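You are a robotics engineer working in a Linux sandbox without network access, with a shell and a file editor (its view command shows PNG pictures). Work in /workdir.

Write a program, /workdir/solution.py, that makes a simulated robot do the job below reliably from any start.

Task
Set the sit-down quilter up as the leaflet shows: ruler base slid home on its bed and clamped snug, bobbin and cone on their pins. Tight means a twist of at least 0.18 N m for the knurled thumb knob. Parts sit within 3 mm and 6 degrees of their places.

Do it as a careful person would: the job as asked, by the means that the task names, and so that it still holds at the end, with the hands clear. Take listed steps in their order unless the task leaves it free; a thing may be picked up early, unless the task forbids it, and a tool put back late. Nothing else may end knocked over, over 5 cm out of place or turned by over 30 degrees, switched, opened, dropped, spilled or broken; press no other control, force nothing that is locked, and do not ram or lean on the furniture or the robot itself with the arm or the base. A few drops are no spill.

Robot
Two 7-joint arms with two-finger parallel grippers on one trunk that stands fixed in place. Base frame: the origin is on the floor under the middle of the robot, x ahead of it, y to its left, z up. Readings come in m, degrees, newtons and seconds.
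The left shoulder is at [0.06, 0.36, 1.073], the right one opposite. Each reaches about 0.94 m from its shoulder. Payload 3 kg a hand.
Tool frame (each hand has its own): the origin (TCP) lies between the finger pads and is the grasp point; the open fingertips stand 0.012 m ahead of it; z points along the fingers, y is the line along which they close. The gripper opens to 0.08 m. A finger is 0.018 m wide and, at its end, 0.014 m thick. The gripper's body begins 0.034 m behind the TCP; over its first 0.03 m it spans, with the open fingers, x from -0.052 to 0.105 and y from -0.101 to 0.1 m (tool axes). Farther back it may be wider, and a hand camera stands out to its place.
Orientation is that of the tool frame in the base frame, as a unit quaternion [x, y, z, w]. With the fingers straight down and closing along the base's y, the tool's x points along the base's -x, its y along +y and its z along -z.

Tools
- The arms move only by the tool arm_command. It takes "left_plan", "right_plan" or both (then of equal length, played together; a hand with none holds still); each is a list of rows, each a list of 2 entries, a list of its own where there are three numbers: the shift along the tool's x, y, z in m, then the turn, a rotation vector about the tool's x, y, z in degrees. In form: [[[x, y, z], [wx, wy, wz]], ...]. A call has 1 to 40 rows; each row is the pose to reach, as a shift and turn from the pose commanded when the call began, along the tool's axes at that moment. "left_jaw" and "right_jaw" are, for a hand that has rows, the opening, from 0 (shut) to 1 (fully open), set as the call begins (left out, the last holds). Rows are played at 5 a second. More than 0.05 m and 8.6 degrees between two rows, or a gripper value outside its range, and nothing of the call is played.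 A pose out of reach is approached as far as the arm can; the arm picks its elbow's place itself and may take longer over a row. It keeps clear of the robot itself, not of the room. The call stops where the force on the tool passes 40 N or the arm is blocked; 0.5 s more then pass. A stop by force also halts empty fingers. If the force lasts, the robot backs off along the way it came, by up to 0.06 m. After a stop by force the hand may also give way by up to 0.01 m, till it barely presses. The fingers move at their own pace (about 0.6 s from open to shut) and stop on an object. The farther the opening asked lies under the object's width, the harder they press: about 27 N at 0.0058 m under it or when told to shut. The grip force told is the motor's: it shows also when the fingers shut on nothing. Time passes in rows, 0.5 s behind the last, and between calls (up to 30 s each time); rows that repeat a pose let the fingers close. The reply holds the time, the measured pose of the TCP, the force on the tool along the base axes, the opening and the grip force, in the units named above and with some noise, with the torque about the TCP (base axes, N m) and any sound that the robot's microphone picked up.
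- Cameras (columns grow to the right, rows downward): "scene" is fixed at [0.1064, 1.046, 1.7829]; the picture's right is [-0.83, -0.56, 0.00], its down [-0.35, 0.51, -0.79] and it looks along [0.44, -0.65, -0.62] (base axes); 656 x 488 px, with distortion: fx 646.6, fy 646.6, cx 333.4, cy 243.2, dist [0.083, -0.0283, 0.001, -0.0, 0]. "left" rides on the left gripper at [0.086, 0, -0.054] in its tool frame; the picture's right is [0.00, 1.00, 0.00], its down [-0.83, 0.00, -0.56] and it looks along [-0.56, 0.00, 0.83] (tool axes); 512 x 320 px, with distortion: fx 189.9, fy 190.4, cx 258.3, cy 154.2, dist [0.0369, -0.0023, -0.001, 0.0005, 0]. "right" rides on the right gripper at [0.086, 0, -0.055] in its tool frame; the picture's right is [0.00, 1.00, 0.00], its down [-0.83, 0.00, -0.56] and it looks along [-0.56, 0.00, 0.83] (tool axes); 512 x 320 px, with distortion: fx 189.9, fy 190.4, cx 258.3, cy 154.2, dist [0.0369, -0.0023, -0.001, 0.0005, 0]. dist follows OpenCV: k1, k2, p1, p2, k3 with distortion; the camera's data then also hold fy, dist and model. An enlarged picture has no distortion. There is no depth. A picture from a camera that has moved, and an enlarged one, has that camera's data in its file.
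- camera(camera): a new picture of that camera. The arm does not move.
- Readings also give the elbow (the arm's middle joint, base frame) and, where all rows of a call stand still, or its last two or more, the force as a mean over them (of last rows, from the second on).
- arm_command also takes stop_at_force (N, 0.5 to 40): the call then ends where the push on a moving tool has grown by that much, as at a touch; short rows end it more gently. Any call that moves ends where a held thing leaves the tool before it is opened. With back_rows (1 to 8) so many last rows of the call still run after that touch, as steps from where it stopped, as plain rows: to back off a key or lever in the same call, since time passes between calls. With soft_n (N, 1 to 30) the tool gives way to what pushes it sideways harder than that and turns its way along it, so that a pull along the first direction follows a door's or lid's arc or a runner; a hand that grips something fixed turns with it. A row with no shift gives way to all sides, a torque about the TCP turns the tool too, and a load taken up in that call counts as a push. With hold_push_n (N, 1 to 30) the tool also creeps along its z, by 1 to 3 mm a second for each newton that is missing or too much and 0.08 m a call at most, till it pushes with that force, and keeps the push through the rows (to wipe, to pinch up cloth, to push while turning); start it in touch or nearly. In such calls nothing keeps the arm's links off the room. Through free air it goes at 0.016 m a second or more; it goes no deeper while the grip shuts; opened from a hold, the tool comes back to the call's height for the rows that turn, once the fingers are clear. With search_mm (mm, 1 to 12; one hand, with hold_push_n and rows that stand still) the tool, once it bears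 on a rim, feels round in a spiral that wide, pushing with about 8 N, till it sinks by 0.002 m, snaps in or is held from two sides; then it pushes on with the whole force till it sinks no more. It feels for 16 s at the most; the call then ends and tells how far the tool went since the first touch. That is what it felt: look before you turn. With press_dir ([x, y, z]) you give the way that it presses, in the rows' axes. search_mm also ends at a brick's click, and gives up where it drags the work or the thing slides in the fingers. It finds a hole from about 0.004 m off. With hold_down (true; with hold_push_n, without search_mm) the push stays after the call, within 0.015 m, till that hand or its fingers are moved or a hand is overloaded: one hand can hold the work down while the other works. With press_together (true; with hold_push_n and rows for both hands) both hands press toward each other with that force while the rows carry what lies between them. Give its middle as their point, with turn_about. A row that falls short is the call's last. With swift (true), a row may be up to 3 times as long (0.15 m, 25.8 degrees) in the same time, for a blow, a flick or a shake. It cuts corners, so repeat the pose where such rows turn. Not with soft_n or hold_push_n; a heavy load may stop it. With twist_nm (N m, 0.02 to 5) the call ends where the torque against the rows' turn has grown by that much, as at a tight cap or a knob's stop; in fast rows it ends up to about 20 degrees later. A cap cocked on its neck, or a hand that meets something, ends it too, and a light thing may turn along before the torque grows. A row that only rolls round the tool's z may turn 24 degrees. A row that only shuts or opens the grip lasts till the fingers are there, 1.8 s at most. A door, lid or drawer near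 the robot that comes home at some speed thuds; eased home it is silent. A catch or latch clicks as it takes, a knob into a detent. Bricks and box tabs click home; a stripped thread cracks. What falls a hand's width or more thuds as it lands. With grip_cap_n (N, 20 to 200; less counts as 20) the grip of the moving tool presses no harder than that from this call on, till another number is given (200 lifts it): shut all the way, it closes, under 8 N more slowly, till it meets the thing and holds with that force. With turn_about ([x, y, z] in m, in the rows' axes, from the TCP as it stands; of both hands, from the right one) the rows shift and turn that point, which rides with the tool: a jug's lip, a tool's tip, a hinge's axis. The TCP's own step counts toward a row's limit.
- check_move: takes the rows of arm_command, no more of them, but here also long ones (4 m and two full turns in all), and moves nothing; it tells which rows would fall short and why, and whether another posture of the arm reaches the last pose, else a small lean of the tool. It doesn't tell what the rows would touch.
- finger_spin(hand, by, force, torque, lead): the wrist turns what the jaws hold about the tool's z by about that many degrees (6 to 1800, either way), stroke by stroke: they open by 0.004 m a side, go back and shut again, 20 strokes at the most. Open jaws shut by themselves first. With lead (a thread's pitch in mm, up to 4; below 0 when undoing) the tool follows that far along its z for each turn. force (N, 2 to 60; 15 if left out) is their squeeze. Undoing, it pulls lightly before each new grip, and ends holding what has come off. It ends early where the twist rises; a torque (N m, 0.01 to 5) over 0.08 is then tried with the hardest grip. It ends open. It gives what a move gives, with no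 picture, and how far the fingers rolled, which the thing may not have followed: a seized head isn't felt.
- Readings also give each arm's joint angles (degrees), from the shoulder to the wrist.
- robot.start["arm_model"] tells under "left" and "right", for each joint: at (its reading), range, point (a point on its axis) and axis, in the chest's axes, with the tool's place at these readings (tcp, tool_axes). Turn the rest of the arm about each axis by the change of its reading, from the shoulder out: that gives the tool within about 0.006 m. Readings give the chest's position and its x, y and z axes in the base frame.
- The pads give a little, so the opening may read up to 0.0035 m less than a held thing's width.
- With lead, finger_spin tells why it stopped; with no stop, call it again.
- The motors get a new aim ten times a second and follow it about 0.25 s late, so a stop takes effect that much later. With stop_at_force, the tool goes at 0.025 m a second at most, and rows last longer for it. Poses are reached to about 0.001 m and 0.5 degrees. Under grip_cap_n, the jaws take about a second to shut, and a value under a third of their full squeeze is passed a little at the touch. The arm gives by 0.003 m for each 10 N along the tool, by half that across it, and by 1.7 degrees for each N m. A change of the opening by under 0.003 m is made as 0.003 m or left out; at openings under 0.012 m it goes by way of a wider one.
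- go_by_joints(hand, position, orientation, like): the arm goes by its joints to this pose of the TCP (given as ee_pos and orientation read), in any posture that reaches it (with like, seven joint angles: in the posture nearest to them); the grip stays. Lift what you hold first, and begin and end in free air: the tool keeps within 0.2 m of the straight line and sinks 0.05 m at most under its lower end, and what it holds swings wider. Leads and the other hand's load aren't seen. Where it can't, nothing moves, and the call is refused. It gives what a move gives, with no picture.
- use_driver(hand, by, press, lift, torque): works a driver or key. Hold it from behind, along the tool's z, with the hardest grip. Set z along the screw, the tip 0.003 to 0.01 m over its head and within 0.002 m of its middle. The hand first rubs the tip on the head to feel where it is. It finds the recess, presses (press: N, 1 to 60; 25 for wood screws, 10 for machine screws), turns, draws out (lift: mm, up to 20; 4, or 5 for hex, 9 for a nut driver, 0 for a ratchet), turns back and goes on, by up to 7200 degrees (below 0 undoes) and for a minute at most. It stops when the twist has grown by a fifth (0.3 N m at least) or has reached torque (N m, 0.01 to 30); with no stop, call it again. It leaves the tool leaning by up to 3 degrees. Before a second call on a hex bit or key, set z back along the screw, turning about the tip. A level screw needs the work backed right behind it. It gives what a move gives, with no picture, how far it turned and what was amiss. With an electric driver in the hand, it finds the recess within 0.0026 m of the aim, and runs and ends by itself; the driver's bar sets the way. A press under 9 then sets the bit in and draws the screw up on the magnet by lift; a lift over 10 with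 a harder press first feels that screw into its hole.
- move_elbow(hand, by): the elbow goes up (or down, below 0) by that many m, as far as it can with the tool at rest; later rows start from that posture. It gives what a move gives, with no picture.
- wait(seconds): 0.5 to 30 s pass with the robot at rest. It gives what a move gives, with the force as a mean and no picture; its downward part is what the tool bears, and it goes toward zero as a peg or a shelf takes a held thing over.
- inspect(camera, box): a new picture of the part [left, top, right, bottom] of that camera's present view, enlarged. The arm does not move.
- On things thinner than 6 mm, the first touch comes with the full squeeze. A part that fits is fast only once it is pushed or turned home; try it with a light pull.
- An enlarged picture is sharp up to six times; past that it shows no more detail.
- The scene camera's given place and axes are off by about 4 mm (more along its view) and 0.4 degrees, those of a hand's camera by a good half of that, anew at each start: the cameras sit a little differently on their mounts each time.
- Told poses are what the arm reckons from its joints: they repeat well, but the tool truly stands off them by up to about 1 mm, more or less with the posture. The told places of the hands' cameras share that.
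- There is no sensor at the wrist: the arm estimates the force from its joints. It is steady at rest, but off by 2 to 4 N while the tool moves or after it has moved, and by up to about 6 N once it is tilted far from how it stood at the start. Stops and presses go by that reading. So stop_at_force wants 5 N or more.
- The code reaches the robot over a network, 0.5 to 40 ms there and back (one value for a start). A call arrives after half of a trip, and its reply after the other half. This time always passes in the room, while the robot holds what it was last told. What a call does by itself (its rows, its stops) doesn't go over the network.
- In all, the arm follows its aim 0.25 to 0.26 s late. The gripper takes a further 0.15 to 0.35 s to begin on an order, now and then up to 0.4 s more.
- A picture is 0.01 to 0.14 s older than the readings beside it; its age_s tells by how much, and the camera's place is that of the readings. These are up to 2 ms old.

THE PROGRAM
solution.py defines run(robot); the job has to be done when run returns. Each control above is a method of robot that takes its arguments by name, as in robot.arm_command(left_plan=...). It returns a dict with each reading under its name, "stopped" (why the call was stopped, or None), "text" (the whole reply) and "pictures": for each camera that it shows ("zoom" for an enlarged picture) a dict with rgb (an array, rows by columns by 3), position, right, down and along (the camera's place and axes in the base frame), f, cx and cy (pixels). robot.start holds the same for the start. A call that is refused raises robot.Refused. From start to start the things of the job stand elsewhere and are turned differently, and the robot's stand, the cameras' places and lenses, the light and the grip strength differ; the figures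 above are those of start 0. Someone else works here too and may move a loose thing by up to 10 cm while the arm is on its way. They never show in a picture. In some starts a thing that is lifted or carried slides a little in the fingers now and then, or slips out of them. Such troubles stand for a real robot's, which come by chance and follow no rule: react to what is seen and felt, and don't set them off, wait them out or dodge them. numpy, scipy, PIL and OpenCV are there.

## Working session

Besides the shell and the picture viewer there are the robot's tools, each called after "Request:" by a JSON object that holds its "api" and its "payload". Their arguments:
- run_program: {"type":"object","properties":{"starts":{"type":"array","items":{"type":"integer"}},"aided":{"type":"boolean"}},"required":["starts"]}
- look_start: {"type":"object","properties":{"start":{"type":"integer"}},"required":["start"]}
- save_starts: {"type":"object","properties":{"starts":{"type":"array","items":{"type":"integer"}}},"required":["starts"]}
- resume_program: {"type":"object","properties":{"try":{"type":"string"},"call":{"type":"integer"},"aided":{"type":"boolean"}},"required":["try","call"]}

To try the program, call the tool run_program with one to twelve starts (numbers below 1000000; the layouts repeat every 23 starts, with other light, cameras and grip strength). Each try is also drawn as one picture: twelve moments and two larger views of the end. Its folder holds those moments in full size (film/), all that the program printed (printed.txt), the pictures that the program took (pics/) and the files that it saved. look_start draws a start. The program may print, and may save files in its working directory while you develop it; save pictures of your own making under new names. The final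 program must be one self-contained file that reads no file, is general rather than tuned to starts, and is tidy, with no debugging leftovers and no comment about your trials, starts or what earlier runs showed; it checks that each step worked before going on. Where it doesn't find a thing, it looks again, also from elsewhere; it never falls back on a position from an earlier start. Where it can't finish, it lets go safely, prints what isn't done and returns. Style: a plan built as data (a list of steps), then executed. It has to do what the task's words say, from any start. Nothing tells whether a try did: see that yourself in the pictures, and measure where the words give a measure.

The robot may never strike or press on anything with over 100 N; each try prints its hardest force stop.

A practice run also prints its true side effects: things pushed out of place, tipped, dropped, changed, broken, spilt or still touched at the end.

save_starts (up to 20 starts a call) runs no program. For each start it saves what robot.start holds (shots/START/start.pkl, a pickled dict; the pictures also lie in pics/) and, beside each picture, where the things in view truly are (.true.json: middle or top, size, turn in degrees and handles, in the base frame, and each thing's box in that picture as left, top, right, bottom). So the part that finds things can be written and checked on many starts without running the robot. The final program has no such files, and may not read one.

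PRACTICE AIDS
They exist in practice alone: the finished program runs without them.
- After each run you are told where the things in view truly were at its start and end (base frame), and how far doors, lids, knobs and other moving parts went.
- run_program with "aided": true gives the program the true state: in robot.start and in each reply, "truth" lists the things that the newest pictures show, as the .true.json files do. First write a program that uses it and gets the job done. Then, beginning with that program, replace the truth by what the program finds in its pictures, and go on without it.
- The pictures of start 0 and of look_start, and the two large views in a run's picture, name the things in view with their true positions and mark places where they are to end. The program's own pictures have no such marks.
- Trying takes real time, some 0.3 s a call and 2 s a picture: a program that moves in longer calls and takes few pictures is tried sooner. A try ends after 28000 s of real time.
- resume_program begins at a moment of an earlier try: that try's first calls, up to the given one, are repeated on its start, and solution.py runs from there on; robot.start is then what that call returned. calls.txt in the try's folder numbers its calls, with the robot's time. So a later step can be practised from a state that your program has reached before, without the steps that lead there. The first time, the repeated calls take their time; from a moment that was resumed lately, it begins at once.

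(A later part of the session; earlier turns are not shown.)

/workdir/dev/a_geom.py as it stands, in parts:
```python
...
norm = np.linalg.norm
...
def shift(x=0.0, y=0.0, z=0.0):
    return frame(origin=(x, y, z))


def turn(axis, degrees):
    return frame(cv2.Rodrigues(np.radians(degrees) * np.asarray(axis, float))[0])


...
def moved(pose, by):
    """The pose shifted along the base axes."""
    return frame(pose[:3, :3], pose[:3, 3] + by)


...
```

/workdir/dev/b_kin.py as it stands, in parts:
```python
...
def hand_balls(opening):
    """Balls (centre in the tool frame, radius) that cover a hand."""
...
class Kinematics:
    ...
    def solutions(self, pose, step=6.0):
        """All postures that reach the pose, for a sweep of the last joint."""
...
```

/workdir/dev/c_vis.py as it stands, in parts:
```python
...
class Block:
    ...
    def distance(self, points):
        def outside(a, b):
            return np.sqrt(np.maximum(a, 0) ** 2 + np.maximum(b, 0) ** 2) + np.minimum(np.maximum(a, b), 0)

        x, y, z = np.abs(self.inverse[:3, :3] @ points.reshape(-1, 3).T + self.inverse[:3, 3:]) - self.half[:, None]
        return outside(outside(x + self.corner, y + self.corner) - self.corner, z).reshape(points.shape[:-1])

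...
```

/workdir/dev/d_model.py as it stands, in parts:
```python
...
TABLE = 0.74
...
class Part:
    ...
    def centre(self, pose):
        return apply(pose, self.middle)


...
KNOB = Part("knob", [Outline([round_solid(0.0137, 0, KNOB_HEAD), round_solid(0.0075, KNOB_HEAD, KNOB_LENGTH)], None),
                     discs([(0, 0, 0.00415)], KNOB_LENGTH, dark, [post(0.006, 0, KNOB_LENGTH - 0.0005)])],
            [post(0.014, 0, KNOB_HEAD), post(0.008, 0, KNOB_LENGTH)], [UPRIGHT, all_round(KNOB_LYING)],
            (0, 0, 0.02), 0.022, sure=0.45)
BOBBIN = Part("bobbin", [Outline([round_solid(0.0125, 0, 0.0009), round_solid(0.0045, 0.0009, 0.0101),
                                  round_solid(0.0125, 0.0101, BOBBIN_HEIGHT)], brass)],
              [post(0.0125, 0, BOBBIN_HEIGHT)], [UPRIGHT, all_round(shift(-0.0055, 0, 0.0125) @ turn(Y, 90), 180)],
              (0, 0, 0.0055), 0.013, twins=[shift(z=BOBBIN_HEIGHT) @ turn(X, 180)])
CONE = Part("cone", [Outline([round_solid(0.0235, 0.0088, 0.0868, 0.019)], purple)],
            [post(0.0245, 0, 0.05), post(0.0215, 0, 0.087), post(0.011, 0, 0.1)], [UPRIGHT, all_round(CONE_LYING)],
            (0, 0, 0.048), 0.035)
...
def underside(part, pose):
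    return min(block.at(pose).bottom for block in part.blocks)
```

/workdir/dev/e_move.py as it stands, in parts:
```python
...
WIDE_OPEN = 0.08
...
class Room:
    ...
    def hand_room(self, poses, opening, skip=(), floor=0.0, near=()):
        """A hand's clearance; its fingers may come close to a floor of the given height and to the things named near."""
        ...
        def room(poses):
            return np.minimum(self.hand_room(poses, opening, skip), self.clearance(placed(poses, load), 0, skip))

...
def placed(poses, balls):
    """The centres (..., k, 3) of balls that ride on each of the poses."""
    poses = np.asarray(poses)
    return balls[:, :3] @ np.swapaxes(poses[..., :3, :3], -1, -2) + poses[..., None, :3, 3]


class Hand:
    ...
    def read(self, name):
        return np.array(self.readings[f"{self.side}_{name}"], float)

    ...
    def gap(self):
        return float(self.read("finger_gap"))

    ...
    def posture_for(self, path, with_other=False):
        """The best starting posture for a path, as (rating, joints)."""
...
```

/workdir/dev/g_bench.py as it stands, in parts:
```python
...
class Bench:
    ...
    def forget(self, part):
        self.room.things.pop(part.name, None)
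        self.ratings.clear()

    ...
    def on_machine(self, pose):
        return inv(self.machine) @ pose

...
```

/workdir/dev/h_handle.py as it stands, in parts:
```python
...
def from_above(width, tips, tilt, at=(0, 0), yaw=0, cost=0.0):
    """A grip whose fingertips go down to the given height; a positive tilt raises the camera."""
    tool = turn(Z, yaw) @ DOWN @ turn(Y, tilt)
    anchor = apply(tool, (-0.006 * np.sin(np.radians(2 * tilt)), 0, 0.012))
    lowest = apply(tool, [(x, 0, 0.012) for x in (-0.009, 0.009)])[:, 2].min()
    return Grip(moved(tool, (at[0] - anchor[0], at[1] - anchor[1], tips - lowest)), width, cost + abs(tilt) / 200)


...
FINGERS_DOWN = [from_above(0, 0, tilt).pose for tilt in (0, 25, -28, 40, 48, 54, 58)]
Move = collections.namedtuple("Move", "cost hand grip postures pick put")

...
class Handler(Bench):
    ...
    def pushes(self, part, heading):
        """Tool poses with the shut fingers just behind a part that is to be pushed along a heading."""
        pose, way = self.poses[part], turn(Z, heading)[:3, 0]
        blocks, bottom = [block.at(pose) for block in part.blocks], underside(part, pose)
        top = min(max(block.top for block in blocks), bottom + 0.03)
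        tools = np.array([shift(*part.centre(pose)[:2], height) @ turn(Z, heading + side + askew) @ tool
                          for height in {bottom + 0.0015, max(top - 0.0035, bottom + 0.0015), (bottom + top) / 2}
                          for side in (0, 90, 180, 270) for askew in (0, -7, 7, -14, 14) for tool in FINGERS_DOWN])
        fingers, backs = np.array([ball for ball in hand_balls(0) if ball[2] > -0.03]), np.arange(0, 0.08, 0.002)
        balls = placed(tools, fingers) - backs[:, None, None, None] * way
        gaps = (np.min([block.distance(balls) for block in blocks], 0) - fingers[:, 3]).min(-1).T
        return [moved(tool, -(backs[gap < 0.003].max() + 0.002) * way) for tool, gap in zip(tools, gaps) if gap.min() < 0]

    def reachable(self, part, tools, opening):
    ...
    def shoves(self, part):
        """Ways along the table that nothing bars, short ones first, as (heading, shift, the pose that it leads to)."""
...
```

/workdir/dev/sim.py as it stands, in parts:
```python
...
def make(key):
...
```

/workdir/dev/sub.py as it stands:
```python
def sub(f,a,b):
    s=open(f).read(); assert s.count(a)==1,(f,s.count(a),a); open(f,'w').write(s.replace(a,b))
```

```bash
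cd /workdir/dev; cat k_job.py sim.py; cat b_kin.py | sed -n 90,126p
```

```text
# ---------------------------------------------------------------- the job

# For each pin: the seat under it, its length and its outlines.
PIN_OF = {BOBBIN: (BOBBIN_SEAT, BOBBIN_PIN_LENGTH, BOBBIN_PIN), CONE: (CONE_SEAT, CONE_PIN_LENGTH, CONE_PIN)}
# Where parts may wait (the machine's frame), and how they are set down there.
BESIDE_MACHINE = grid((-0.2, -0.02, 0.02), (-0.55, -0.45, 0.02), (0, 0, 1))
BEFORE_MACHINE = grid((-0.22, -0.12, 0.02), (-0.2, 0.02, 0.02), (0, 0, 1))
BEYOND_BED = grid((-0.17, -0.11, 0.03), (0.16, 0.33, 0.04), (0, 0, 1))
PARKED = {CONE: UPRIGHT, BOBBIN: UPRIGHT, WASHER: UPRIGHT,
          KNOB: [turn(Z, yaw) @ KNOB_LYING for yaw in (0, -35, 35, -70, 70)],
          JAW: [on_plane(0, 0, JAW_THICK, yaw) for yaw in (-90, -130, -50, 90)]}
STOOD_UP = [turn(Z, yaw) @ JAW_STANDING for yaw in (0, -30, 180, -150, -60, -120)]
WORK_SPACE = Block((-0.4, -0.3, 0.04), (0.15, 0.45, 0.3))


class Job(ClampFitter):
    """The steps of the leaflet, and the moving of parts that stand in their way."""

    def use(self, part):
        """The grips and the goal with which a part is fitted."""
        if part in FITTINGS:
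            return FITTINGS[part].grips, [self.stud_goal(part)]
        seat, length, _ = PIN_OF[part]
        return CARRY_GRIPS[part], [Goal(self.machine @ shift(*seat), (length + 0.015) * Z, ("pins",))]

    def fitting_cost(self, part, pose):
        """What it takes to fit a part from a pose once the base is on; infinite if it would be in the way there."""
        if self.poses[BASE][2, 2] < 0 and WORK_SPACE.distance(apply(self.on_machine(pose), part.corners)).min() < 0:
            return np.inf
        poses, things = dict(self.poses), dict(self.room.things)
        self.note(BASE, self.on_bed(HOME))
        self.note(part, pose)
        move = self.plan(part, *self.use(part))
        self.poses, self.room.things = poses, things
        return move.cost if move else np.inf

    def free_spots(self, part):
        """The part's own spot and others on the table, well apart from each other, the clearest and nearest first."""
        pose = self.poses[part]
        points = apply(self.machine, np.vstack([BESIDE_MACHINE, BEFORE_MACHINE, BEYOND_BED]))
        if self.poses[BASE][2, 2] < 0:
            points = points[:-len(BEYOND_BED)]
        room = self.room.clearance(points[:, None] + 0.01 * Z, part.radius, (part.name, "table"))
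        costs = 8 * np.maximum(0.06 - room, 0) + 0.5 * norm(points - pose[:3, 3], axis=1)
        stays = norm(lean_of(part, pose)) < 1 and part.centre(pose)[0] > self.room.table_front + 0.05
        spots = [vec(*part.centre(pose)[:2], underside(part, pose))] if stays and len(PARKED[part]) > 1 else []
        for index in np.argsort(costs):
            if room[index] > 0.015 and all(norm(points[index] - spot) > 0.05 for spot in spots):
                spots.append(points[index])
        return spots[:10]

    def parking_goals(self, part):
        """Poses at the spot from where a part, first moved there, is fitted most easily."""
        face_down = part is JAW and self.poses[JAW][2, 2] < -0.5
        choices = []
        for spot in self.free_spots(part):
            poses = [frame(self.machine[:3, :3], spot) @ rest for rest in (STOOD_UP if face_down else PARKED[part])]
            goals = [Goal(pose, cost=self.fitting_cost(part, pose)) for pose in poses
                     if self.room.clearance(apply(pose, part.corners), 0, (part.name,), spot[2] + 0.001) > 0.004]
            goals = [goal for goal in goals if goal.cost < np.inf]
            move = self.plan(part, CARRY_GRIPS[part], goals) if goals else None
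            if move:
                choices.append((move.cost, goals))
                print("park", part.name, np.round(apply(inv(self.machine), spot), 2), round(move.cost, 2))  # dev
            if len(choices) == 3 or move and move.cost < 2:
                break
        return min(choices, key=by_score, default=(0, []))[1]

    def make_handy(self, part):
        """Moves a part, if need be, to a spot from where it can be fitted; tells whether it lies at one."""
        self.locate(part)
        for _ in range(7):
            if self.fitting_cost(part, self.poses[part]) < np.inf:
                return True
            parked = self.within_grasp(part) and self.relocate(part, CARRY_GRIPS[part], self.parking_goals(part))
            if not parked and not self.shove(part):
                break
        return False

    def clear_the_way(self):
        """Moves the tall parts out of the work space, and others from where the base would shut them in."""
        for part in (CONE, KNOB, BOBBIN, JAW, WASHER):
            if not self.make_handy(part) and part in (CONE, KNOB):
                raise Trouble(f"the {part.name} cannot be moved out of the way")

    def mount(self, part):
        """Looks at the stud or pin with the empty hand, then brings the part and puts it on."""
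        if self.fell_into_place(part):
            return
        self.locate(part)
        for _ in range(4):
            move = self.plan(part, *self.use(part)) or self.make_handy(part) and self.plan(part, *self.use(part))
            if not move:
                raise Trouble(f"no hand can bring the {part.name} to its place")
            hand, pose = move.hand, move.put[1] @ inv(move.grip.pose)
            self.stand_by(hand.other)
            hand.travel(move.put, move.grip.opening, move.postures[-1])
            holder = self.sight_rods(hand) if part in FITTINGS else self.sight_pin(hand, part)
            if self.bring(part, move):
                return (self.push_on if part in FITTINGS else self.lower_on)(hand, pose, holder)
        raise Trouble(f"the {part.name} could not be gripped")

    def fell_into_place(self, part):
        """Whether a part that went missing over its pin sits on it."""
        if part not in PIN_OF or part.name in self.room.things:
            return False
        place = self.machine @ shift(*PIN_OF[part][0])
        hand = min(self.hands, key=lambda hand: norm(hand.pose[:3, 3] - place[:3, 3]))
        if norm((self.poses[part] - place)[:2, 3]) > 0.03 or not self.seen_at(hand, part, place):
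            return False
        self.note(part, place)
        return True

    def sight_pin(self, hand, part):
        seat, length, outlines = PIN_OF[part]
        return self.sight(hand, outlines, self.machine, [seat, seat + length * Z], "pins")

    def lower_on(self, hand, pose, machine):
        """Lowers the held part over its pin; where it lands on the pin's tip, feels for the bore."""
        part, start = hand.part, hand.aim
        seat, length, _ = PIN_OF[part]
        for _ in range(3):
            place = frame(pose[:3, :3], apply(machine, seat))
            goal = place @ inv(hand.seat)
            hand.go(moved(goal, (length + 0.004) * Z), step=0.008)
            hand.settle(hand.aim)
            hand.slide(moved(goal, -0.0006 * Z), step=0.002, stop_at_force=8)
            if hand.holding and hand.pose[2, 3] > goal[2, 3] + 0.004:
                hand.send([hand.aim] * 10, hold_push_n=8, search_mm=5, press_dir=(-hand.aim[2, :3]).tolist())
            print("   lowered", (hand.load[:3, 3] - place[:3, 3]) * 1000)  # dev
            if not hand.holding or hand.pose[2, 3] < goal[2, 3] + 0.004:
                self.release(hand, pose)
                return self.confirm(hand, part, place)
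            hand.go(moved(hand.aim, (start[2, 3] - hand.aim[2, 3]) * Z), start, step=0.008)
            machine = self.sight_pin(hand, part)
            self.check_hold(hand)
        raise Trouble(f"the {part.name} does not go on to its pin")

    def stand_clear(self):
        for hand in self.hands:
            self.stand_by(hand)


PLAN = [
    ("find the machine and its parts", Job.take_stock),
    ("clear the way", Job.clear_the_way),
    ("put the ruler base on the bed", Job.put_base_on),
    ("slide the ruler base home", Job.push_home),
    ("put the clamp jaw on its rods", Job.mount, JAW),
    ("put the washer on the stud", Job.mount, WASHER),
    ("put the knob on the stud", Job.mount, KNOB),
    ("tighten the knob", Job.tighten),
    ("set the clamp jaw straight", Job.square_jaw),
    ("see that the ruler base is still home", Job.keep_home),
    ("put the bobbin on its pin", Job.mount, BOBBIN),
    ("put the cone on its pin", Job.mount, CONE),
    ("take the hands clear", Job.stand_clear),
]
TRIES = 6


def attempt(job, action, *arguments):
    """Carries out an action; gives what went wrong, or None."""
    try:
        action(job, *arguments)
    except Trouble as trouble:
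        print("TROUBLE", trouble)  # dev
        return trouble
    return None


def run(robot):
    job, trouble = Job(robot), None
    for number, (name, *step) in enumerate(PLAN):
        print("STEP", name); save(job, f"step{number}")  # dev
        for _ in range(TRIES):
            trouble = trouble and attempt(job, Job.recover) or attempt(job, *step)
            if not trouble:
                break
        else:
            attempt(job, Job.recover)
            attempt(job, Job.stand_clear)
            print(f"Stopped: {trouble}. Not done: {'; '.join(name for name, *_ in PLAN[number:])}.")
            return
    print("The quilter is set up.")
"""offline kinematic dry run: python3 sim.py 0 1 r5 ..."""
exec(open('/workdir/dev/g.py').read())
import time,io,contextlib,traceback
SURVEY=pickle.load(open('/workdir/dev/survey.pkl','rb'))
class Fake:
    class Refused(Exception): pass
    def __init__(s,start): s.start=start; s.r=dict(start); s.n=0; s.grasping=True; s.width={}; s.cmd={}; s.worst=[]; s.hops=0; s.hs=[]
    def put(s,h,q,gap=None):
        P=s.J.__dict__[h].kin.tool(q)[0]
        s.r.update({h+'_ee_pos':P[:3,3],h+'_orientation':Rotation.from_matrix(P[:3,:3]).as_quat(),h+'_joint angles':q,h+'_mean force':[0,0,0]})
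    def arm_command(s,**k):
        s.n+=1; h='left' if 'left_plan' in k else 'right'; H=s.J.__dict__[h]; A=H.aim
        poses=[A@shift(*r[0])@turn(r[1],1) for r in k[h+'_plan']]
        q=H.kin.follow(H.joints,poses+poses[-1:])[0]
        if H.kin.margin(q).min()<0: s.worst.append(('LIMIT',s.step,round(H.kin.margin(q).min(),1)))
        s.put(h,q[-1])
        if h+'_jaw' in k: s.r[h+'_finger_gap']=k[h+'_jaw']*0.08 or s.width.get(h,0)*(k.get('stop_at_force') is None and len(poses)==6 and s.grasping)
        return dict(s.r,stopped='twist' if 'twist_nm' in k else None)
    def go_by_joints(s,hand,like,**k):
        s.n+=1; H=s.J.__dict__[hand]; q=np.linspace(H.joints,like,12); s.hops+=1
        if H.part:
            T=H.kin.tool(q); s.hs[-1].append(placed(T@H.seat,H.part.corners)[...,2].min(1).mean()-TABLE)
        room=H.transit_room(q) if not H.part else np.minimum(np.minimum(H.arm_room(q),H.room.hand_room(T,H.gap)),H.room.clearance(placed(T@H.seat,H.part.corners),0))
        if room.min()<0.005: s.worst.append(('NEAR',s.step,H.part and H.part.name,round(room.min()*1000)))
        s.put(hand,np.array(like)); return dict(s.r,stopped=None)
class Dry(Job):
    def close_in(s,hand,part,grip,lead): return True
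    def check_hold(s,hand): pass
    def confirm(s,*a): pass
    def look_again(s,hand,part): s.note(part,s.poses[part])
    def find(s,part): s.note(part,s.poses[part])
    def grasp(s,hand,part,grip): hand.robot.width[hand.side]=grip.width; hand.robot.hs.append([]); hand.robot.picks.append(part.name[-4:]+hand.side[0].upper()); return Job.grasp(s,hand,part,grip)
    def search(s,part,*a): s.note(part,s.poses[part]); return True
    def jaw_lean(s): return 0
    def seen_at(s,*a): return True
    def turn_knob(s,hand,grip,twist,knob,idle=False): s.knob_depth=THREAD_END; return 0.0 if idle else 0.2
Hand.look=lambda *a: types.SimpleNamespace(hiders=[])
def fit(f,pose,*a,**k): return pose,1.0
pinpoint=fit
def layout(key):
    rnd=key.startswith('r'); rng=np.random.default_rng(int(key.lstrip('r'))); s=int(key.lstrip('r'))%12
    S=SURVEY[s]; T=S['T']; M=on_plane(*S['M'][:2,3],TABLE,yaw_of(S['M']))
    c=lambda k:np.array(T[k]['centre']); jy=T['jaw']['yaw']
    P={BASE:shift(*c('base')[:2],TABLE)@turn(Z,T['base']['yaw']-90)@BASE.stances[0][0],JAW:on_plane(*c('jaw')[:2],TABLE+0.026,jy),WASHER:shift(*c('washer')[:2],TABLE+0.016),
       KNOB:shift(*c('knob')[:2],TABLE+0.008),BOBBIN:shift(*c('bobbin')[:2],TABLE),CONE:shift(*c('cone')[:2],TABLE),BOARD:on_plane(*c('jaw')[:2],TABLE,jy)}
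    if rnd:
        M2=on_plane(rng.choice([.78,.78,.83,.88]),rng.choice([0,.056,.107,.157,.208,.26,.309]),TABLE)
        P={k:M2@inv(M)@v for k,v in P.items()}; M=M2
    return s,M,P,(rng if rnd else None)
def make(key):
    s,M,P,rng=layout(key)
    R=Fake(pickle.load(open(f'/workdir/shots/{s}/start.pkl','rb'))); J=Dry(R); R.J=J; R.picks=[]
    J.place_machine(M); J.table_front=TABLE_FRONT; J.room.table_front=M[0,3]+TABLE_FRONT
    J.room.things['leaflet']=[LEAFLET.at(M@SURVEY[s]['leaflet'])]
    for p in (CONE,BOBBIN) if rng else (): del P[p]
    for p,v in P.items(): J.note(p,v)
    B=P[BOARD]
    J.note(BOARD,B); J.room.things['risers']=[b.at(B) for b in RISERS]
    for p in (CONE,BOBBIN) if rng else ():
        while True:
            x=apply(M,(rng.uniform(-.235,.1),rng.uniform(-.56,.1 if p is BOBBIN else -.13),0))
            if J.room.clearance(x[None,None]+np.array([0.01,0.1 if p is BOBBIN else 0.25,0.1])[:,None]*Z,0,('table',))[0]>p.radius+0.015: break
        J.note(p,shift(*x))
    for h in J.hands: R.put(h.side,h.joints)
    return R,J
if __name__=='__main__':
  for key in sys.argv[1:]:
    R,J=make(key); t=time.time(); out=io.StringIO(); res='ok'
    where='M(%.2f,%.2f) '%tuple(J.machine[:2,3])+' '.join('%s(%d,%d)'%(p.name[:3],*J.on_machine(J.poses[p])[:2,3]*1000) for p in (BOBBIN,CONE))
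    with contextlib.redirect_stdout(out):
        for n,(name,*step) in enumerate(PLAN):
            if n==0: continue
            R.step=n; print('STEP',name)
            try: step[0](J,*step[1:])
            except Trouble as e: res=f'FAIL {n} {e}'; break
            except Exception: res=traceback.format_exc(); break
    open(f'/tmp/sim_{key}.txt','w').write(out.getvalue())
    print(key,where,res,'%ds'%(time.time()-t),'calls',R.n,' '.join('%s:%dx%d'%(p.strip(),len(h),1000*np.mean(h or [0])) for p,h in zip(R.picks,R.hs)),R.worst[:4] or '',flush=True)
            lean = (np.arccos((lower ** 2 + reach ** 2 - upper ** 2) / (2 * lower * reach))
                    + np.arctan(ELBOW_OFFSET / FOREARM))
            swing = np.arccos(np.cos(lean) / norm(flat, axis=1))[:, None]
            for way, back in itertools.product((1, -1), (1, -1)):
                z5 = np.cos(swing) * unit(flat) + way * np.sin(swing) * np.cross(z6, unit(flat))
                y3 = unit(np.cross(line, z5))
                z3 = np.cos(bend)[:, None] * z5 - np.sin(bend)[:, None] * np.cross(y3, z5)
                q1 = np.arctan2(back * z3[:, 1], back * z3[:, 0])
                y1 = np.c_[-np.sin(q1), np.cos(q1), 0 * q1]
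                raw = np.c_[q1, back * np.arccos(z3[:, 2]), signed(y1, y3, z3), -bend,
                            signed(y3, -z6, z5), signed(np.cross(z5, z6), x6, z6), angle]
                joints = (np.degrees(raw) - JOINT_ZERO) * JOINT_SIGN
                found.append((joints - self.low) % 360 + self.low)
            found = np.vstack(found)
            return found[self.margin(found) > 0]

    def follow(self, joints, poses):
        """Postures (n, steps, 7) that n starting postures pass when the tool follows the poses."""
        joints = np.array(np.atleast_2d(joints), float)
        passed = []
        for pose in poses:
            goal = self.local(pose)
            for _ in range(3):
                links = self.frames(joints)
                axes, tip = links[:, :, :3, 2], links[:, 6]
                slide = np.cross(axes, tip[:, None, :3, 3] - links[:, :, :3, 3])
                jacobian = np.concatenate([slide, 0.3 * axes], 2) * JOINT_SIGN[:, None]
                spin = 0.5 * np.cross(tip[:, :3, :3], goal[:3, :3], axis=-2).sum(-1)
                error = np.c_[goal[:3, 3] - tip[:, :3, 3], 0.3 * spin]
                square = jacobian.transpose(0, 2, 1) @ jacobian + 1e-4 * np.eye(6)
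                joints += np.degrees(jacobian @ np.linalg.solve(square, error[..., None]))[..., 0]
            passed.append(joints.copy())
        return np.stack(passed, 1)


def signed(a, b, axis):
    return np.arctan2(np.sum(np.cross(a, b) * axis, -1), np.sum(a * b, -1))
```

```bash
cd /workdir/dev; cat > t85.py <<'E'
import sys; args=sys.argv[1:]; src=open('sim.py').read(); exec(src[:src.index("if __name__")])
R,J=make(args[0]); R.step=0
for p in (CONE,KNOB): J.forget(p)
part=BOBBIN; pose=J.poses[part]
print(J.on_machine(pose)[:3,3], J.machine[:3,3])
sh=list(J.shoves(part)); print([(h,round(norm(w),2)) for h,w,e in sh])
for h in sorted({h for h,_,_ in sh}):
    t=time.time(); tools=J.pushes(part,h)
    rooms=J.room.hand_room(tools,0,(part.name,),underside(part,pose)) if tools else np.zeros(1)
    good=[t_ for t_,r in zip(tools,rooms) if r>0.002]
    kin=[max((H.posture_for([t_])[0] for H in J.hands)) for t_ in good[:60]]
    print(h,len(tools),len(good),np.round(rooms.max()*1000,1),np.round(max(kin,default=-9),2),'%.0fs'%(time.time()-t))
E
python3 t85.py 10; sed -n 1,60p b_kin.py
```

```text
[ 0.079  -0.3765  0.    ] [0.7827 0.1571 0.74  ]
[(0, np.float64(0.04)), (15, np.float64(0.04)), (30, np.float64(0.04)), (45, np.float64(0.04)), (60, np.float64(0.04)), (75, np.float64(0.04)), (90, np.float64(0.04)), (270, np.float64(0.04)), (285, np.float64(0.04)), (300, np.float64(0.04)), (315, np.float64(0.04)), (330, np.float64(0.04)), (345, np.float64(0.04)), (0, np.float64(0.08)), (15, np.float64(0.08)), (30, np.float64(0.08)), (45, np.float64(0.08)), (60, np.float64(0.08)), (75, np.float64(0.08)), (90, np.float64(0.08)), (270, np.float64(0.08)), (285, np.float64(0.08)), (300, np.float64(0.08)), (315, np.float64(0.08)), (330, np.float64(0.08)), (345, np.float64(0.08)),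 (0, np.float64(0.12)), (15, np.float64(0.12)), (30, np.float64(0.12)), (45, np.float64(0.12)), (60, np.float64(0.12)), (75, np.float64(0.12)), (90, np.float64(0.12)), (270, np.float64(0.12)), (285, np.float64(0.12)), (300, np.float64(0.12)), (315, np.float64(0.12)), (330, np.float64(0.12)), (345, np.float64(0.12)), (0, np.float64(0.16)), (15, np.float64(0.16)), (30, np.float64(0.16)), (45, np.float64(0.16)), (60, np.float64(0.16)), (75, np.float64(0.16)), (90, np.float64(0.16)), (270, np.float64(0.16)), (285, np.float64(0.16)), (300, np.float64(0.16)), (315, np.float64(0.16)), (330, np.float64(0.16)), (345, np.float64(0.16)), (0, np.float64(0.2)), (15, np.float64(0.2)), (30, np.float64(0.2)), (45, np.float64(0.2)), (60, np.float64(0.2)), (75, np.float64(0.2)), (90, np.float64(0.2)), (270, np.float64(0.2)), (285, np.float64(0.2)), (300, np.float64(0.2)), (315, np.float64(0.2)), (330, np.float64(0.2)), (345, np.float64(0.2))]
0 420 0 -8.6 -9 0s
15 420 0 -8.2 -9 0s
30 420 0 -4.3 -9 0s
45 420 0 -0.3 -9 0s
60 420 6 3.5 -1.0 0s
75 420 42 7.0 -1.0 0s
90 420 129 12.6 1.0 0s
270 420 32 8.2 -1.0 0s
285 420 9 4.9 -1.0 0s
300 420 0 -2.2 -9 0s
315 420 0 -6.5 -9 0s
330 420 0 -8.4 -9 0s
345 420 0 -8.6 -9 0s


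# ---------------------------------------------------------------- arm model

UPPER_ARM, ELBOW_OFFSET, FOREARM, WRIST_OFFSET, WRIST_TO_TCP = 0.316, 0.0825, 0.384, 0.088, 0.207
LINKS = [(0, 0, 0), (0, 0, -90), (0, UPPER_ARM, 90), (ELBOW_OFFSET, 0, 90),
         (-ELBOW_OFFSET, FOREARM, -90), (0, 0, 90), (WRIST_OFFSET, WRIST_TO_TCP, 90)]
LINK_FRAMES = [turn(X, twist) @ shift(a, 0, d) for a, d, twist in LINKS]
JOINT_SIGN = vec(1, 1, 1, -1, 1, -1, 1)
JOINT_ZERO = vec(0, 0, 0, 0, 0, 180, 180)
# Balls that cover the links: link, centre in its frame, radius.
ARM_BALLS = np.array(
    [(1, 0, -0.12, 0, 0.062), (1, 0, -0.18, 0, 0.06), (2, 0, 0, -0.08, 0.06),
     (2, 0.08, 0.05, 0, 0.06), (3, 0, 0, 0.055, 0.06), (3, -0.08, 0.07, 0, 0.06),
     (4, 0, 0, -0.24, 0.058), (4, 0, 0.04, -0.18, 0.052), (4, 0, 0.08, -0.13, 0.036),
     (4, 0, 0.09, -0.08, 0.036), (4, 0, 0.082, 0, 0.052), (4, 0, 0.04, 0, 0.054),
     (5, 0, 0, 0.005, 0.052), (5, 0.045, 0, 0, 0.05), (5, 0.088, 0.04, 0, 0.048),
     (5, 0.088, 0, 0, 0.048), (5, 0.088, -0.035, 0, 0.046)])


@functools.cache
def hand_balls(opening):
    """Balls (centre in the tool frame, radius) that cover a hand."""
    balls = [(0, y, z, r) for y in np.linspace(-0.082, 0.082, 11)
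             for z, r in ((-0.053, 0.021), (-0.069, 0.021), (-0.085, 0.021))]
    balls += [(0, 0, -0.115, 0.034), (0, 0, -0.14, 0.045)]
    balls += [(-0.04, y, z, 0.0135) for y in (-0.006, 0.006) for z in (-0.052, -0.072)]
    balls += [(0.0905, 0, -0.061, 0.021), (0.065, 0, -0.075, 0.011), (0.048, 0, -0.084, 0.011),
              (0.03, 0, -0.093, 0.011)]
    for side in (-1, 1):
        y = opening / 2
        balls += [(0, side * 0.045, -0.125, 0.03), (0, side * 0.07, -0.12, 0.022), (0, side * 0.09, -0.11, 0.012)]
        balls += [(x, side * (y + 0.007), z, 0.0068) for x in (-0.003, 0.003) for z in (0.0052, -0.003)]
        balls += [(0, side * (y + 0.012), -0.015, 0.009), (0, side * (y + 0.016), -0.028, 0.011)]
    return np.array(balls)


class Kinematics:
    """One arm. The left one is worked out as the mirror image of the right one."""

    def __init__(self, start, side):
        model = start["arm_model"][side]
        self.outward = 1 if side == "left" else -1
        self.mirror = np.diag([1.0, -self.outward, 1.0, 1.0])
        chest = frame(np.transpose(start["chest axes"]), start["chest position"])
        self.shoulder = chest @ shift(*model["point"][0])
        self.low, self.high = np.array(model["range"]).T

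    def frames(self, joints):
        """Link frames (n, 7, 4, 4), unmirrored and from the shoulder, for joint readings (n, 7)."""
        angles = np.radians(np.atleast_2d(joints) * JOINT_SIGN + JOINT_ZERO)
        spin = np.tile(np.eye(4), angles.shape + (1, 1))
        spin[..., 0, 0] = spin[..., 1, 1] = np.cos(angles)
        spin[..., 1, 0] = np.sin(angles)
        spin[..., 0, 1] = -spin[..., 1, 0]
        chain = itertools.accumulate((LINK_FRAMES[i] @ spin[:, i] for i in range(7)), np.matmul)
        return np.stack(list(chain), 1)

    def tool(self, joints):
        return self.shoulder @ self.mirror @ self.frames(joints)[:, 6] @ self.mirror
```

```bash
cd /workdir/dev; cat > /tmp/e.py <<'E'
from sub import sub
sub('h_handle.py','''        """Tool poses with the shut fingers just behind a part that is to be pushed along a heading."""''',
'''        """Tool poses with one of the open fingers just behind a part that is to be pushed along a heading."""''')
sub('h_handle.py','''        tools = np.array([shift(*part.centre(pose)[:2], height) @ turn(Z, heading + side + askew) @ tool
                          for height in {bottom + 0.0015, max(top - 0.0035, bottom + 0.0015), (bottom + top) / 2}
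                          for side in (0, 90, 180, 270) for askew in (0, -7, 7, -14, 14) for tool in FINGERS_DOWN])
        fingers, backs = np.array([ball for ball in hand_balls(0) if ball[2] > -0.03]), np.arange(0, 0.08, 0.002)
        balls = placed(tools, fingers) - backs[:, None, None, None] * way
        gaps = (np.min([block.distance(balls) for block in blocks], 0) - fingers[:, 3]).min(-1).T
        return [moved(tool, -(backs[gap < 0.003].max() + 0.002) * way) for tool, gap in zip(tools, gaps) if gap.min() < 0]
''','''        tools = np.array([shift(*part.centre(pose)[:2], height) @ turn(Z, heading + side + askew) @ tool
                          for askew in (0, -7, 7, -14, 14) for side in (0, 90, 180, 270) for tool in FINGER_DOWN
                          for height in {bottom + 0.002, max(top - 0.005, bottom + 0.002)}])
        fingers, backs = np.array([ball for ball in hand_balls(WIDE_OPEN) if ball[2] > -0.03]), np.arange(0, 0.06, 0.002)
        balls = placed(tools, fingers) - backs[:, None, None, None] * way
        gaps = (np.min([block.distance(balls) for block in blocks], 0) - fingers[:, 3]).min(-1).T
        return [moved(tool, -(backs[gap < 0.003].max() + 0.002) * way) for tool, gap in zip(tools, gaps) if gap.min() < 0]
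''')
sub('h_handle.py','''Move = collections''','''FINGER_DOWN = [turn(X, side * roll) @ shift(y=side * (WIDE_OPEN / 2 + 0.007)) @ tool
               for roll in (0, 10, 20) for side in (-1, 1) for tool in FINGERS_DOWN]
Move = collections''')
E
PYTHONPATH=. python3 /tmp/e.py; sed -i 's/hand_room(tools,0,/hand_room(tools,0.08,/' t85.py; sed -i 's/; print(\[(h.*//' t85.py; python3 t85.py 10
```

```text
[ 0.079  -0.3765  0.    ] [0.7827 0.1571 0.74  ]
0 1680 0 -9.0 -9 0s
15 1680 0 -7.3 -9 0s
30 1680 0 -4.0 -9 0s
45 1680 0 0.1 -9 0s
60 1680 28 4.6 -1.0 0s
75 1680 354 10.6 1.0 0s
90 1680 422 15.8 0.94 0s
270 1680 158 13.6 -1.0 0s
285 1680 132 8.1 -1.0 0s
300 1680 3 2.4 -1.0 0s
315 1680 0 -2.1 -9 0s
330 1680 0 -4.9 -9 0s
345 1680 0 -7.9 -9 0s
```

```bash
cd /workdir/dev; cat > t86.py <<'E'
import sys; args=sys.argv[1:]; src=open('sim.py').read(); exec(src[:src.index("if __name__")])
R,J=make(args[0]); R.step=0
for p in (CONE,KNOB): J.forget(p)
part=BOBBIN; pose=J.poses[part]; H=J.right
c=part.centre(pose)
for opening in (0,0.08):
 for h in (270,300,45):
  way=turn(Z,h)[:3,0]
  keys=[(yaw,tilt,roll,side,z) for yaw in range(0,360,6) for tilt in (-28,-15,0,25,40,48,54,58,64) for roll in (-24,-16,-8,0,8,16,24) for side in ((-1,1) if opening else (0,)) for z in (0.002,0.007)]
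  tips={t:from_above(0,0,t).pose for t in {k[1] for k in keys}}
  tools=np.array([shift(*(c-0.021*way)[:2],TABLE+z)@turn(Z,yaw)@turn(X,roll)@shift(y=side*0.047)@tips[tilt] for yaw,tilt,roll,side,z in keys])
  rooms=J.room.hand_room(tools,opening,(part.name,),TABLE)
  ok=[(keys[i],round(rooms[i]*1000,1)) for i in np.flatnonzero(rooms>0.002) if len(H.kin.solutions(tools[i],15.0))]
  print(opening,h,(rooms>0.002).sum(),len(ok),sorted(ok,key=lambda a:-a[1])[:12],flush=True)
E
time python3 t86.py 10
```

```text
0 270 367 0 []
0 300 12 0 []
0 45 0 0 []
0.08 270 908 0 []
0.08 300 159 0 []
0.08 45 25 0 []
real	0m7.811s
user	0m9.437s
sys	0m0.756s
```

```bash
cd /workdir/dev; ls ../runs | tail -40 | tr '\n' ' '; for s in 10 3 7; do echo; echo == $s; grep -nE "^STEP|TROUBLE|^drag|^park|close bobbin" ../runs/052_start$s/trace.txt | head -24 | cut -c1-170; done; grep -n "def presses" -A62 bak4/h_handle.py
```

```text
041_start4 042_start4 043_start10 043_start3 043_start8 044_start3 045_start3 045_start8 046_start0 046_start10 046_start2 047_start0 047_start10 047_start3 048_start0 049_start0 050_start0 051_start0 052_start1 052_start10 052_start3 052_start5 052_start6 052_start7 053_start0 053_start10 053_start11 053_start2 053_start3 053_start4 053_start5 053_start9 054_start23 054_start24 054_start26 054_start28 054_start30 054_start31 054_start32 054_start33 
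== 10
1:STEP find the machine and its parts
64:STEP clear the way
68:park cone [-0.1  -0.49  0.  ] 0.97
105:park knob [-0.22 -0.14  0.  ] 1.54
138:drag bobbin right 0.54 [-0.   -0.04 -0.  ] [[0.99, -0.1, 0.0], [0.08, 0.74, -0.67]]
150:  close bobbin 0.94 1.0 [-0.001  -0.0012  0.0011]
152:  close bobbin 0.83 1.0 [ 0.     -0.0001  0.0004]
163:drag bobbin right 0.45 [-0.   -0.04 -0.  ] [[0.99, -0.1, 0.0], [0.08, 0.74, -0.67]]
166:  close bobbin 0.95 1.0 [ 0.0003 -0.0002  0.0011]
168:  close bobbin 0.81 1.0 [-0.0001 -0.      0.0002]
179:drag bobbin right 0.43 [-0.   -0.04 -0.  ] [[0.98, -0.17, 0.12], [0.21, 0.72, -0.66]]
184:  close bobbin 0.93 1.0 [-0.0001 -0.0003  0.0003]
186:  close bobbin 0.88 1.0 [ 0.     -0.0002  0.0007]
198:park clamp jaw [-0.12  0.06  0.02] 2.48
204:park clamp jaw [-0.22 -0.04  0.  ] 1.09
239:STEP put the ruler base on the bed
325:STEP slide the ruler base home
348:STEP put the clamp jaw on its rods
437:STEP put the washer on the stud
529:STEP put the knob on the stud
616:STEP tighten the knob
793:STEP set the clamp jaw straight
803:STEP see that the ruler base is still home
815:STEP put the bobbin on its pin

== 3
1:STEP find the machine and its parts
77:STEP clear the way
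81:park cone [-0.16 -0.49  0.  ] 1.06
128:park knob [-0.22 -0.16  0.  ] 1.52
164:drag bobbin left 0.31 [0.   0.08 0.  ] [[-0.98, -0.17, -0.12], [0.21, -0.82, -0.53]]
173:  close bobbin 0.98 1.0 [-0.0011  0.0012  0.0002]
175:  close bobbin 0.86 1.0 [ 0.0001 -0.0001 -0.0001]
187:drag bobbin left 0.49 [0.02 0.03 0.  ] [[-0.95, -0.31, 0.0], [0.25, -0.77, -0.59]]
190:  close bobbin 0.99 1.0 [-0.0002  0.0002  0.0011]
192:  close bobbin 0.98 0.97 [-0.      0.0001  0.0005]
203:drag bobbin left 0.63 [0.02 0.03 0.  ] [[-0.95, -0.31, 0.0], [0.25, -0.77, -0.59]]
206:  close bobbin 0.96 1.0 [ 0.0002 -0.      0.0007]
208:  close bobbin 0.98 0.62 [0.0001 0.0003 0.0007]
219:drag bobbin left 0.71 [0.02 0.03 0.  ] [[-0.89, -0.44, -0.12], [0.42, -0.7, -0.58]]
222:  close bobbin 0.94 0.99 [0.0005 0.0002 0.0009]
224:  close bobbin 0.84 0.71 [0.     0.0001 0.0002]
245:STEP put the ruler base on the bed
325:STEP slide the ruler base home
347:STEP put the clamp jaw on its rods
439:STEP put the washer on the stud
532:TROUBLE the left hand did not get through (out of reach)
707:TROUBLE the washer is not seen in its place
1139:TROUBLE the washer could not be gripped
1508:TROUBLE the washer could not be gripped

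== 7
1:STEP find the machine and its parts
32:STEP clear the way
36:park cone [-0.18 -0.49  0.  ] 1.05
79:park knob [-0.2  -0.11  0.01] 1.97
111:drag bobbin left 0.79 [-0.    0.04  0.  ] [[0.64, -0.77, 0.0], [0.62, 0.52, -0.59]]
121:  close bobbin 0.98 1.0 [-0.0024  0.0013  0.001 ]
123:  close bobbin 0.97 1.0 [-0.0001 -0.      0.0003]
144:STEP put the ruler base on the bed
222:STEP slide the ruler base home
244:STEP put the clamp jaw on its rods
332:STEP put the washer on the stud
412:TROUBLE the left hand did not get through (out of reach)
595:TROUBLE the washer is not seen in its place
693:STEP put the knob on the stud
755:STEP tighten the knob
932:STEP set the clamp jaw straight
1024:STEP see that the ruler base is still home
1058:STEP put the bobbin on its pin
1075:TROUBLE no hand can bring the bobbin to its place
1091:TROUBLE no hand can bring the bobbin to its place
1107:TROUBLE no hand can bring the bobbin to its place
1123:TROUBLE no hand can bring the bobbin to its place
182:    def presses(self, part):
183-        """The best ways to set the shut fingers' tips on top of a part, as (hand, tool pose)."""
184-        pose, found = self.poses[part], []
185-        top = shift(*part.centre(pose)[:2], max(block.at(pose).top for block in part.blocks))
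186-        for roll in (0, -7, 7):
187-            tools = [top @ turn(Z, yaw) @ turn(X, roll) @ from_above(0, 0, tilt, (0, 0.009 * np.sign(roll))).pose
188-                     for tilt in (0, 25, 40, 48, 54, 58) for yaw in range(0, 360, 4)]
189-            for tool, room in zip(tools, self.room.hand_room(tools, 0, (part.name,))):
190-                for hand in self.hands if room > 0.002 else ():
191-                    rating = min(room / 0.012, hand.posture_for([tool])[0])
192-                    found += [(rating - abs(roll) / 35, hand, tool)] * bool(rating > 0.15)
193-        return [press[1:] for press in sorted(found, key=lambda press: -press[0])[:40]]
194-
195-    def drag_path(self, part):
196-        """A hand and a path to draw a part along to where it can be picked up, or None."""
197-        pose, presses = self.poses[part], self.presses(part)
198-        for length, heading in itertools.product((0.04, 0.08, 0.12, 0.16, 0.2), range(0, 360, 15)):
199-            way = length * (self.machine @ turn(Z, heading))[:3, 0]
200-            track = part.centre(pose) + np.linspace(0, 1, 20)[:, None, None] * way
201-            room = self.room.clearance(track, part.radius, (part.name, "table"), track[0, 0, 2])
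202-            if room.min() < min(room[0] - 0.001, 0.004) or track[-1, 0, 0] < self.room.table_front + 0.04:
203-                continue
204-            options = []
205-            for hand, at in presses:
206-                for back in (-at[:3, 2], unit(way) + 0.3 * Z):
207-                    path = [moved(at, 0.06 * back), moved(at, 0.005 * Z), at, moved(at, way), moved(at, way - 0.04 * at[:3, 2])]
208-                    room = self.room.hand_room(along(along(path)), 0, (part.name,)).min()
209-                    if room > 0.002 and len(options) < 8:
210-                        options.append((min(room / 0.012, hand.posture_for(path)[0]), hand, path))
211-            best = max(options, key=lambda option: option[0], default=[0])
212-            self.note(part, moved(pose, way))
213-            helps = best[0] > 0.15 and self.within_grasp(part)
214-            self.note(part, pose)
215-            if helps:
216-                print("drag", part.name, best[1].side, round(best[0], 2), np.round(way, 2), np.round(best[2][1][:3, 1:3].T, 2).tolist())  # dev
217-                return best[1:]
218-        return None
219-
220-    def drag_out(self, part):
221-        """Draws a part out of a spot where no hand can close on it."""
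222-        for _ in range(6):
223-            found = not self.within_grasp(part) and self.drag_path(part)
224-            if not found:
225-                return
226-            hand, path = found
227-            start, _, at, end, _ = path
228-            grip = Grip(inv(self.poses[part]) @ at, 0)
229-            self.stand_by(hand.other)
230-            hand.travel(path, 0)
231-            if self.close_in(hand, part, grip, start[:3, 3] - at[:3, 3]):
232-                at_part = self.poses[part] @ grip.pose
233-                hand.slide(moved(at_part, 0.002 * Z), step=0.008, stop_at_force=8)
234-                hand.slide(moved(at_part, -0.008 * Z), step=0.001, stop_at_force=7)
235-                pressed = moved(hand.aim, -0.0025 * Z)
236-                hand.slide(pressed, moved(pressed, end[:3, 3] - at[:3, 3]), step=0.005, stop_at_force=20)
237-                self.note(part, moved(self.poses[part], (hand.aim[:3, 3] - at_part[:3, 3]) * (1, 1, 0)))
238-                hand.go(moved(hand.aim, 0.008 * Z), step=0.005)
239-                start = hand.aim @ shift(z=-0.035)
240-            hand.go(start, opening=0.03)
241-            self.look_again(hand, part)
242-
243-    def grasp(self, hand, part, grip):
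244-        goal = self.poses[part] @ grip.pose
```

```bash
cd /workdir/dev; sed -n 138,197p ../runs/052_start10/trace.txt | cut -c1-200
```

```text
drag bobbin right 0.54 [-0.   -0.04 -0.  ] [[0.99, -0.1, 0.0], [0.08, 0.74, -0.67]]
[90] go_ l0 t130 [0.5865,0.0374,0.872] F[1.7,-0.4,-1.6] M[-0.09,0.31,-0.24] g0.0269/0.0 q[49,34,-25,102,36,62,-140]  
[91] go_ l0 t132 [0.5859,0.3033,0.8554] F[1.7,-1.6,0.0] M[0.0,0.07,-0.18] g0.0269/0.1 q[55,42,-55,111,38,73,-114]  
[92] go_ l0 t134 [0.5329,0.4756,0.9732] F[0.2,-0.6,-1.3] M[0.01,-0.08,-0.22] g0.0269/0.1 q[65,52,-90,121,44,84,-90]  
[93] go_ l0 t135 [0.4501,0.5201,1.1404] F[0.1,-0.8,-0.5] M[-0.03,0.2,-0.1] g0.0269/0.0 q[73,65,-123,129,50,97,-66]  
[94] arm l3 t137 [0.4498,0.5205,1.1399] F[0.47,-0.47,-0.45] M[0.02,0.13,0.02] g0.0798/0.2 q[73,65,-123,129,50,97,-66] {'left_jaw': 1.0} 
[95] arm r6 t139 [0.45,-0.52,1.1399] F[0.91,-0.38,-0.46] M[-0.04,-0.09,0.02] g0.0/17.6 q[-93,-50,54,131,38,85,-56] {'right_jaw': 0.0} 
[96] go_ r0 t141 [0.5766,-0.4636,1.2006] F[0.7,1.6,1.2] M[-0.09,0.01,-0.17] g0.0/18.2 q[-72,-15,50,111,26,78,-19]  
[97] go_ r0 t143 [0.7016,-0.4285,1.2006] F[-0.2,0.2,0.6] M[0.07,-0.01,-0.2] g0.0/17.9 q[-57,16,49,90,19,72,14]  
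[98] go_ r0 t144 [0.8209,-0.3753,1.0717] F[-1.1,1.1,0.6] M[-0.05,0.07,-0.18] g0.0/18.5 q[-41,49,49,70,9,66,49]  
[99] go_ r0 t146 [0.8549,-0.2683,0.8059] F[1.0,1.1,4.1] M[-0.35,0.04,-0.05] g0.0/18.1 q[-25,82,51,51,-3,58,85]  
[100] arm r3 t147 [0.8545,-0.2681,0.8058] F[0.92,1.47,3.52] M[-0.27,0.01,-0.08] g0.0/17.5 q[-26,82,51,51,-3,58,85] {'right_jaw': 0.0} 
  close bobbin 0.94 1.0 [-0.001  -0.0012  0.0011]
[102] arm r4 t149 [0.8558,-0.2448,0.7848] F[-0.04,0.53,1.36] M[-0.05,-0.09,-0.18] g0.0/17.8 q[-22,85,50,48,-3,57,85]  
  close bobbin 0.83 1.0 [ 0.     -0.0001  0.0004]
[104] arm r6 t151 [0.858,-0.2253,0.769] F[0.48,-0.15,1.56] M[-0.15,-0.05,-0.14] g0.0/18.5 q[-18,88,50,42,-2,58,85] {'stop_at_force': 8} 
[105] arm r13 t153 [0.8587,-0.2248,0.7662] F[0.3,1.7,2.8] M[-0.28,-0.04,-0.18] g0.0/18.0 q[-18,89,50,41,-2,58,84] {'stop_at_force': 7} STOP stopped in row 9 (right hand): the force on the tool changed
       ["stopped in row 9 (right hand): the force on the tool changed by as much as was asked; the commanded pose now lies on the row's line, as far along as the tool got"]
[106] arm r11 t156 [0.8581,-0.2642,0.7636] F[-0.24,0.8,1.72] M[-0.04,-0.03,-0.22] g0.0/18.1 q[-20,89,49,39,-2,61,82] {'stop_at_force': 20} 
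[107] arm r4 t157 [0.8581,-0.2647,0.7713] F[0.54,0.19,0.71] M[0.06,-0.04,-0.23] g0.0/18.0 q[-21,88,49,42,-2,61,83]  
[108] arm r4 t159 [0.8557,-0.2904,0.7948] F[0.52,-0.15,1.75] M[-0.01,0.13,-0.16] g0.0299/0.1 q[-25,84,49,47,-1,61,83] {'right_jaw': 0.375} 
    match bobbin [ 0.859 -0.26   0.747] 0.74 0.0
    match bobbin [ 0.859 -0.26   0.747] 0.74 0.0
    match bobbin [ 0.859 -0.223  0.751] 0.74 1.0
    match bobbin [ 0.859 -0.223  0.751] 0.74 0.05
drag bobbin right 0.45 [-0.   -0.04 -0.  ] [[0.99, -0.1, 0.0], [0.08, 0.74, -0.67]]
[112] arm r6 t168 [0.8557,-0.2903,0.7947] F[0.48,-0.03,1.83] M[-0.01,0.13,-0.17] g0.0/18.3 q[-25,84,49,47,-1,61,83] {'right_jaw': 0.0} 
[113] arm r3 t169 [0.8528,-0.2702,0.8052] F[-0.02,1.68,1.43] M[-0.13,0.04,-0.02] g0.0/17.8 q[-25,82,49,51,0,59,84] {'right_jaw': 0.0} 
  close bobbin 0.95 1.0 [ 0.0003 -0.0002  0.0011]
[115] arm r4 t170 [0.8556,-0.246,0.7848] F[0.39,1.46,2.7] M[-0.24,-0.06,-0.16] g0.0/17.7 q[-21,85,48,47,0,58,84]  
  close bobbin 0.81 1.0 [-0.0001 -0.      0.0002]
[117] arm r6 t173 [0.8575,-0.2261,0.7681] F[0.92,0.31,1.88] M[-0.05,-0.15,-0.03] g0.0/18.3 q[-18,88,48,42,0,58,84] {'stop_at_force': 8} 
[118] arm r13 t175 [0.8589,-0.2266,0.7661] F[0.9,0.2,2.0] M[-0.01,-0.02,-0.07] g0.0/18.5 q[-17,89,48,40,0,59,84] {'stop_at_force': 7} STOP stopped in row 9 (right hand): the force on the tool changed 
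       ["stopped in row 9 (right hand): the force on the tool changed by as much as was asked; the commanded pose now lies on the row's line, as far along as the tool got"]
[119] arm r12 t178 [0.8576,-0.2664,0.7638] F[0.06,1.95,2.85] M[-0.26,0.13,-0.19] g0.0/18.0 q[-19,89,47,38,0,62,82] {'stop_at_force': 20} 
[120] arm r4 t179 [0.8582,-0.2659,0.7717] F[-1.82,0.79,2.72] M[-0.17,-0.16,-0.42] g0.0/17.5 q[-20,88,47,40,0,62,82]  
[121] arm r4 t180 [0.8552,-0.2918,0.7951] F[0.43,0.35,1.84] M[-0.18,0.11,-0.16] g0.0299/0.1 q[-24,83,47,46,1,62,82] {'right_jaw': 0.375} 
    match bobbin [ 0.859 -0.262  0.747] 0.74 0.0
    match bobbin [ 0.859 -0.262  0.747] 0.74 0.0
    match bobbin [ 0.855 -0.223  0.751] 0.74 0.92
    match bobbin [ 0.855 -0.223  0.751] 0.74 0.1
drag bobbin right 0.43 [-0.   -0.04 -0.  ] [[0.98, -0.17, 0.12], [0.21, 0.72, -0.66]]
[125] arm r6 t190 [0.8552,-0.2916,0.795] F[0.36,0.77,1.71] M[-0.18,0.12,-0.14] g0.0/18.3 q[-24,83,47,46,1,62,82] {'right_jaw': 0.0} 
[126] go_ r0 t191 [0.8618,-0.2878,0.8049] F[0.3,0.7,1.6] M[-0.07,0.07,-0.32] g0.0/17.9 q[-33,84,58,60,-14,47,86]  
[127] go_ r0 t192 [0.8621,-0.2866,0.7853] F[-0.6,1.4,1.7] M[-0.06,0.01,-0.29] g0.0/18.7 q[-32,86,58,58,-13,47,85]  
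[128] arm r3 t193 [0.8616,-0.2871,0.7848] F[-0.71,0.87,1.38] M[0.02,0.02,-0.28] g0.0/17.8 q[-32,86,58,58,-13,47,85] {'right_jaw': 0.0} 
  close bobbin 0.93 1.0 [-0.0001 -0.0003  0.0003]
[130] arm r4 t195 [0.8618,-0.2541,0.7747] F[0.15,0.55,2.47] M[-0.07,0.08,-0.24] g0.0/17.7 q[-29,87,57,58,-13,45,86]  
  close bobbin 0.88 1.0 [ 0.     -0.0002  0.0007]
[132] arm r6 t197 [0.8623,-0.2275,0.7702] F[0.27,0.76,1.55] M[0.02,-0.13,-0.31] g0.0/18.3 q[-26,88,56,57,-12,43,86] {'stop_at_force': 8} 
[133] arm r13 t199 [0.8615,-0.2276,0.7674] F[-0.7,0.4,3.1] M[0.07,0.02,-0.32] g0.0/18.7 q[-26,88,56,57,-12,43,86] {'stop_at_force': 7} STOP stopped in row 7 (right hand): the force on the tool changed
       ["stopped in row 7 (right hand): the force on the tool changed by as much as was asked; the commanded pose now lies on the row's line, as far along as the tool got"]
[134] arm r11 t202 [0.8615,-0.2657,0.7673] F[1.21,2.69,8.46] M[-0.06,0.31,-0.21] g0.0/18.0 q[-29,87,56,56,-11,46,84] {'stop_at_force': 20} 
[135] arm r4 t203 [0.8617,-0.2673,0.7724] F[1.06,1.14,1.62] M[-0.1,0.08,-0.35] g0.0/18.2 q[-29,87,56,57,-11,45,84]  
[136] arm r4 t204 [0.8542,-0.2923,0.7952] F[0.6,0.7,2.21] M[-0.12,0.12,-0.14] g0.0299/0.1 q[-34,83,56,63,-10,46,84] {'right_jaw': 0.375} 
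    match bobbin [ 0.855 -0.262  0.746] 0.74 0.7
    match bobbin [ 0.855 -0.262  0.746] 0.74 0.03
plan bobbin right 2.17 6 [[0.18, 0.68, -0.71], [0.71, -0.0, -0.71]]
plan clamp jaw left 1.38 6 [[0.47, -0.0, -0.88], [0.88, -0.01, -0.47]]
plan clamp jaw left 2.48 6 [[0.0, -0.0, -1.0], [0.0, 0.0, -1.0]]
```

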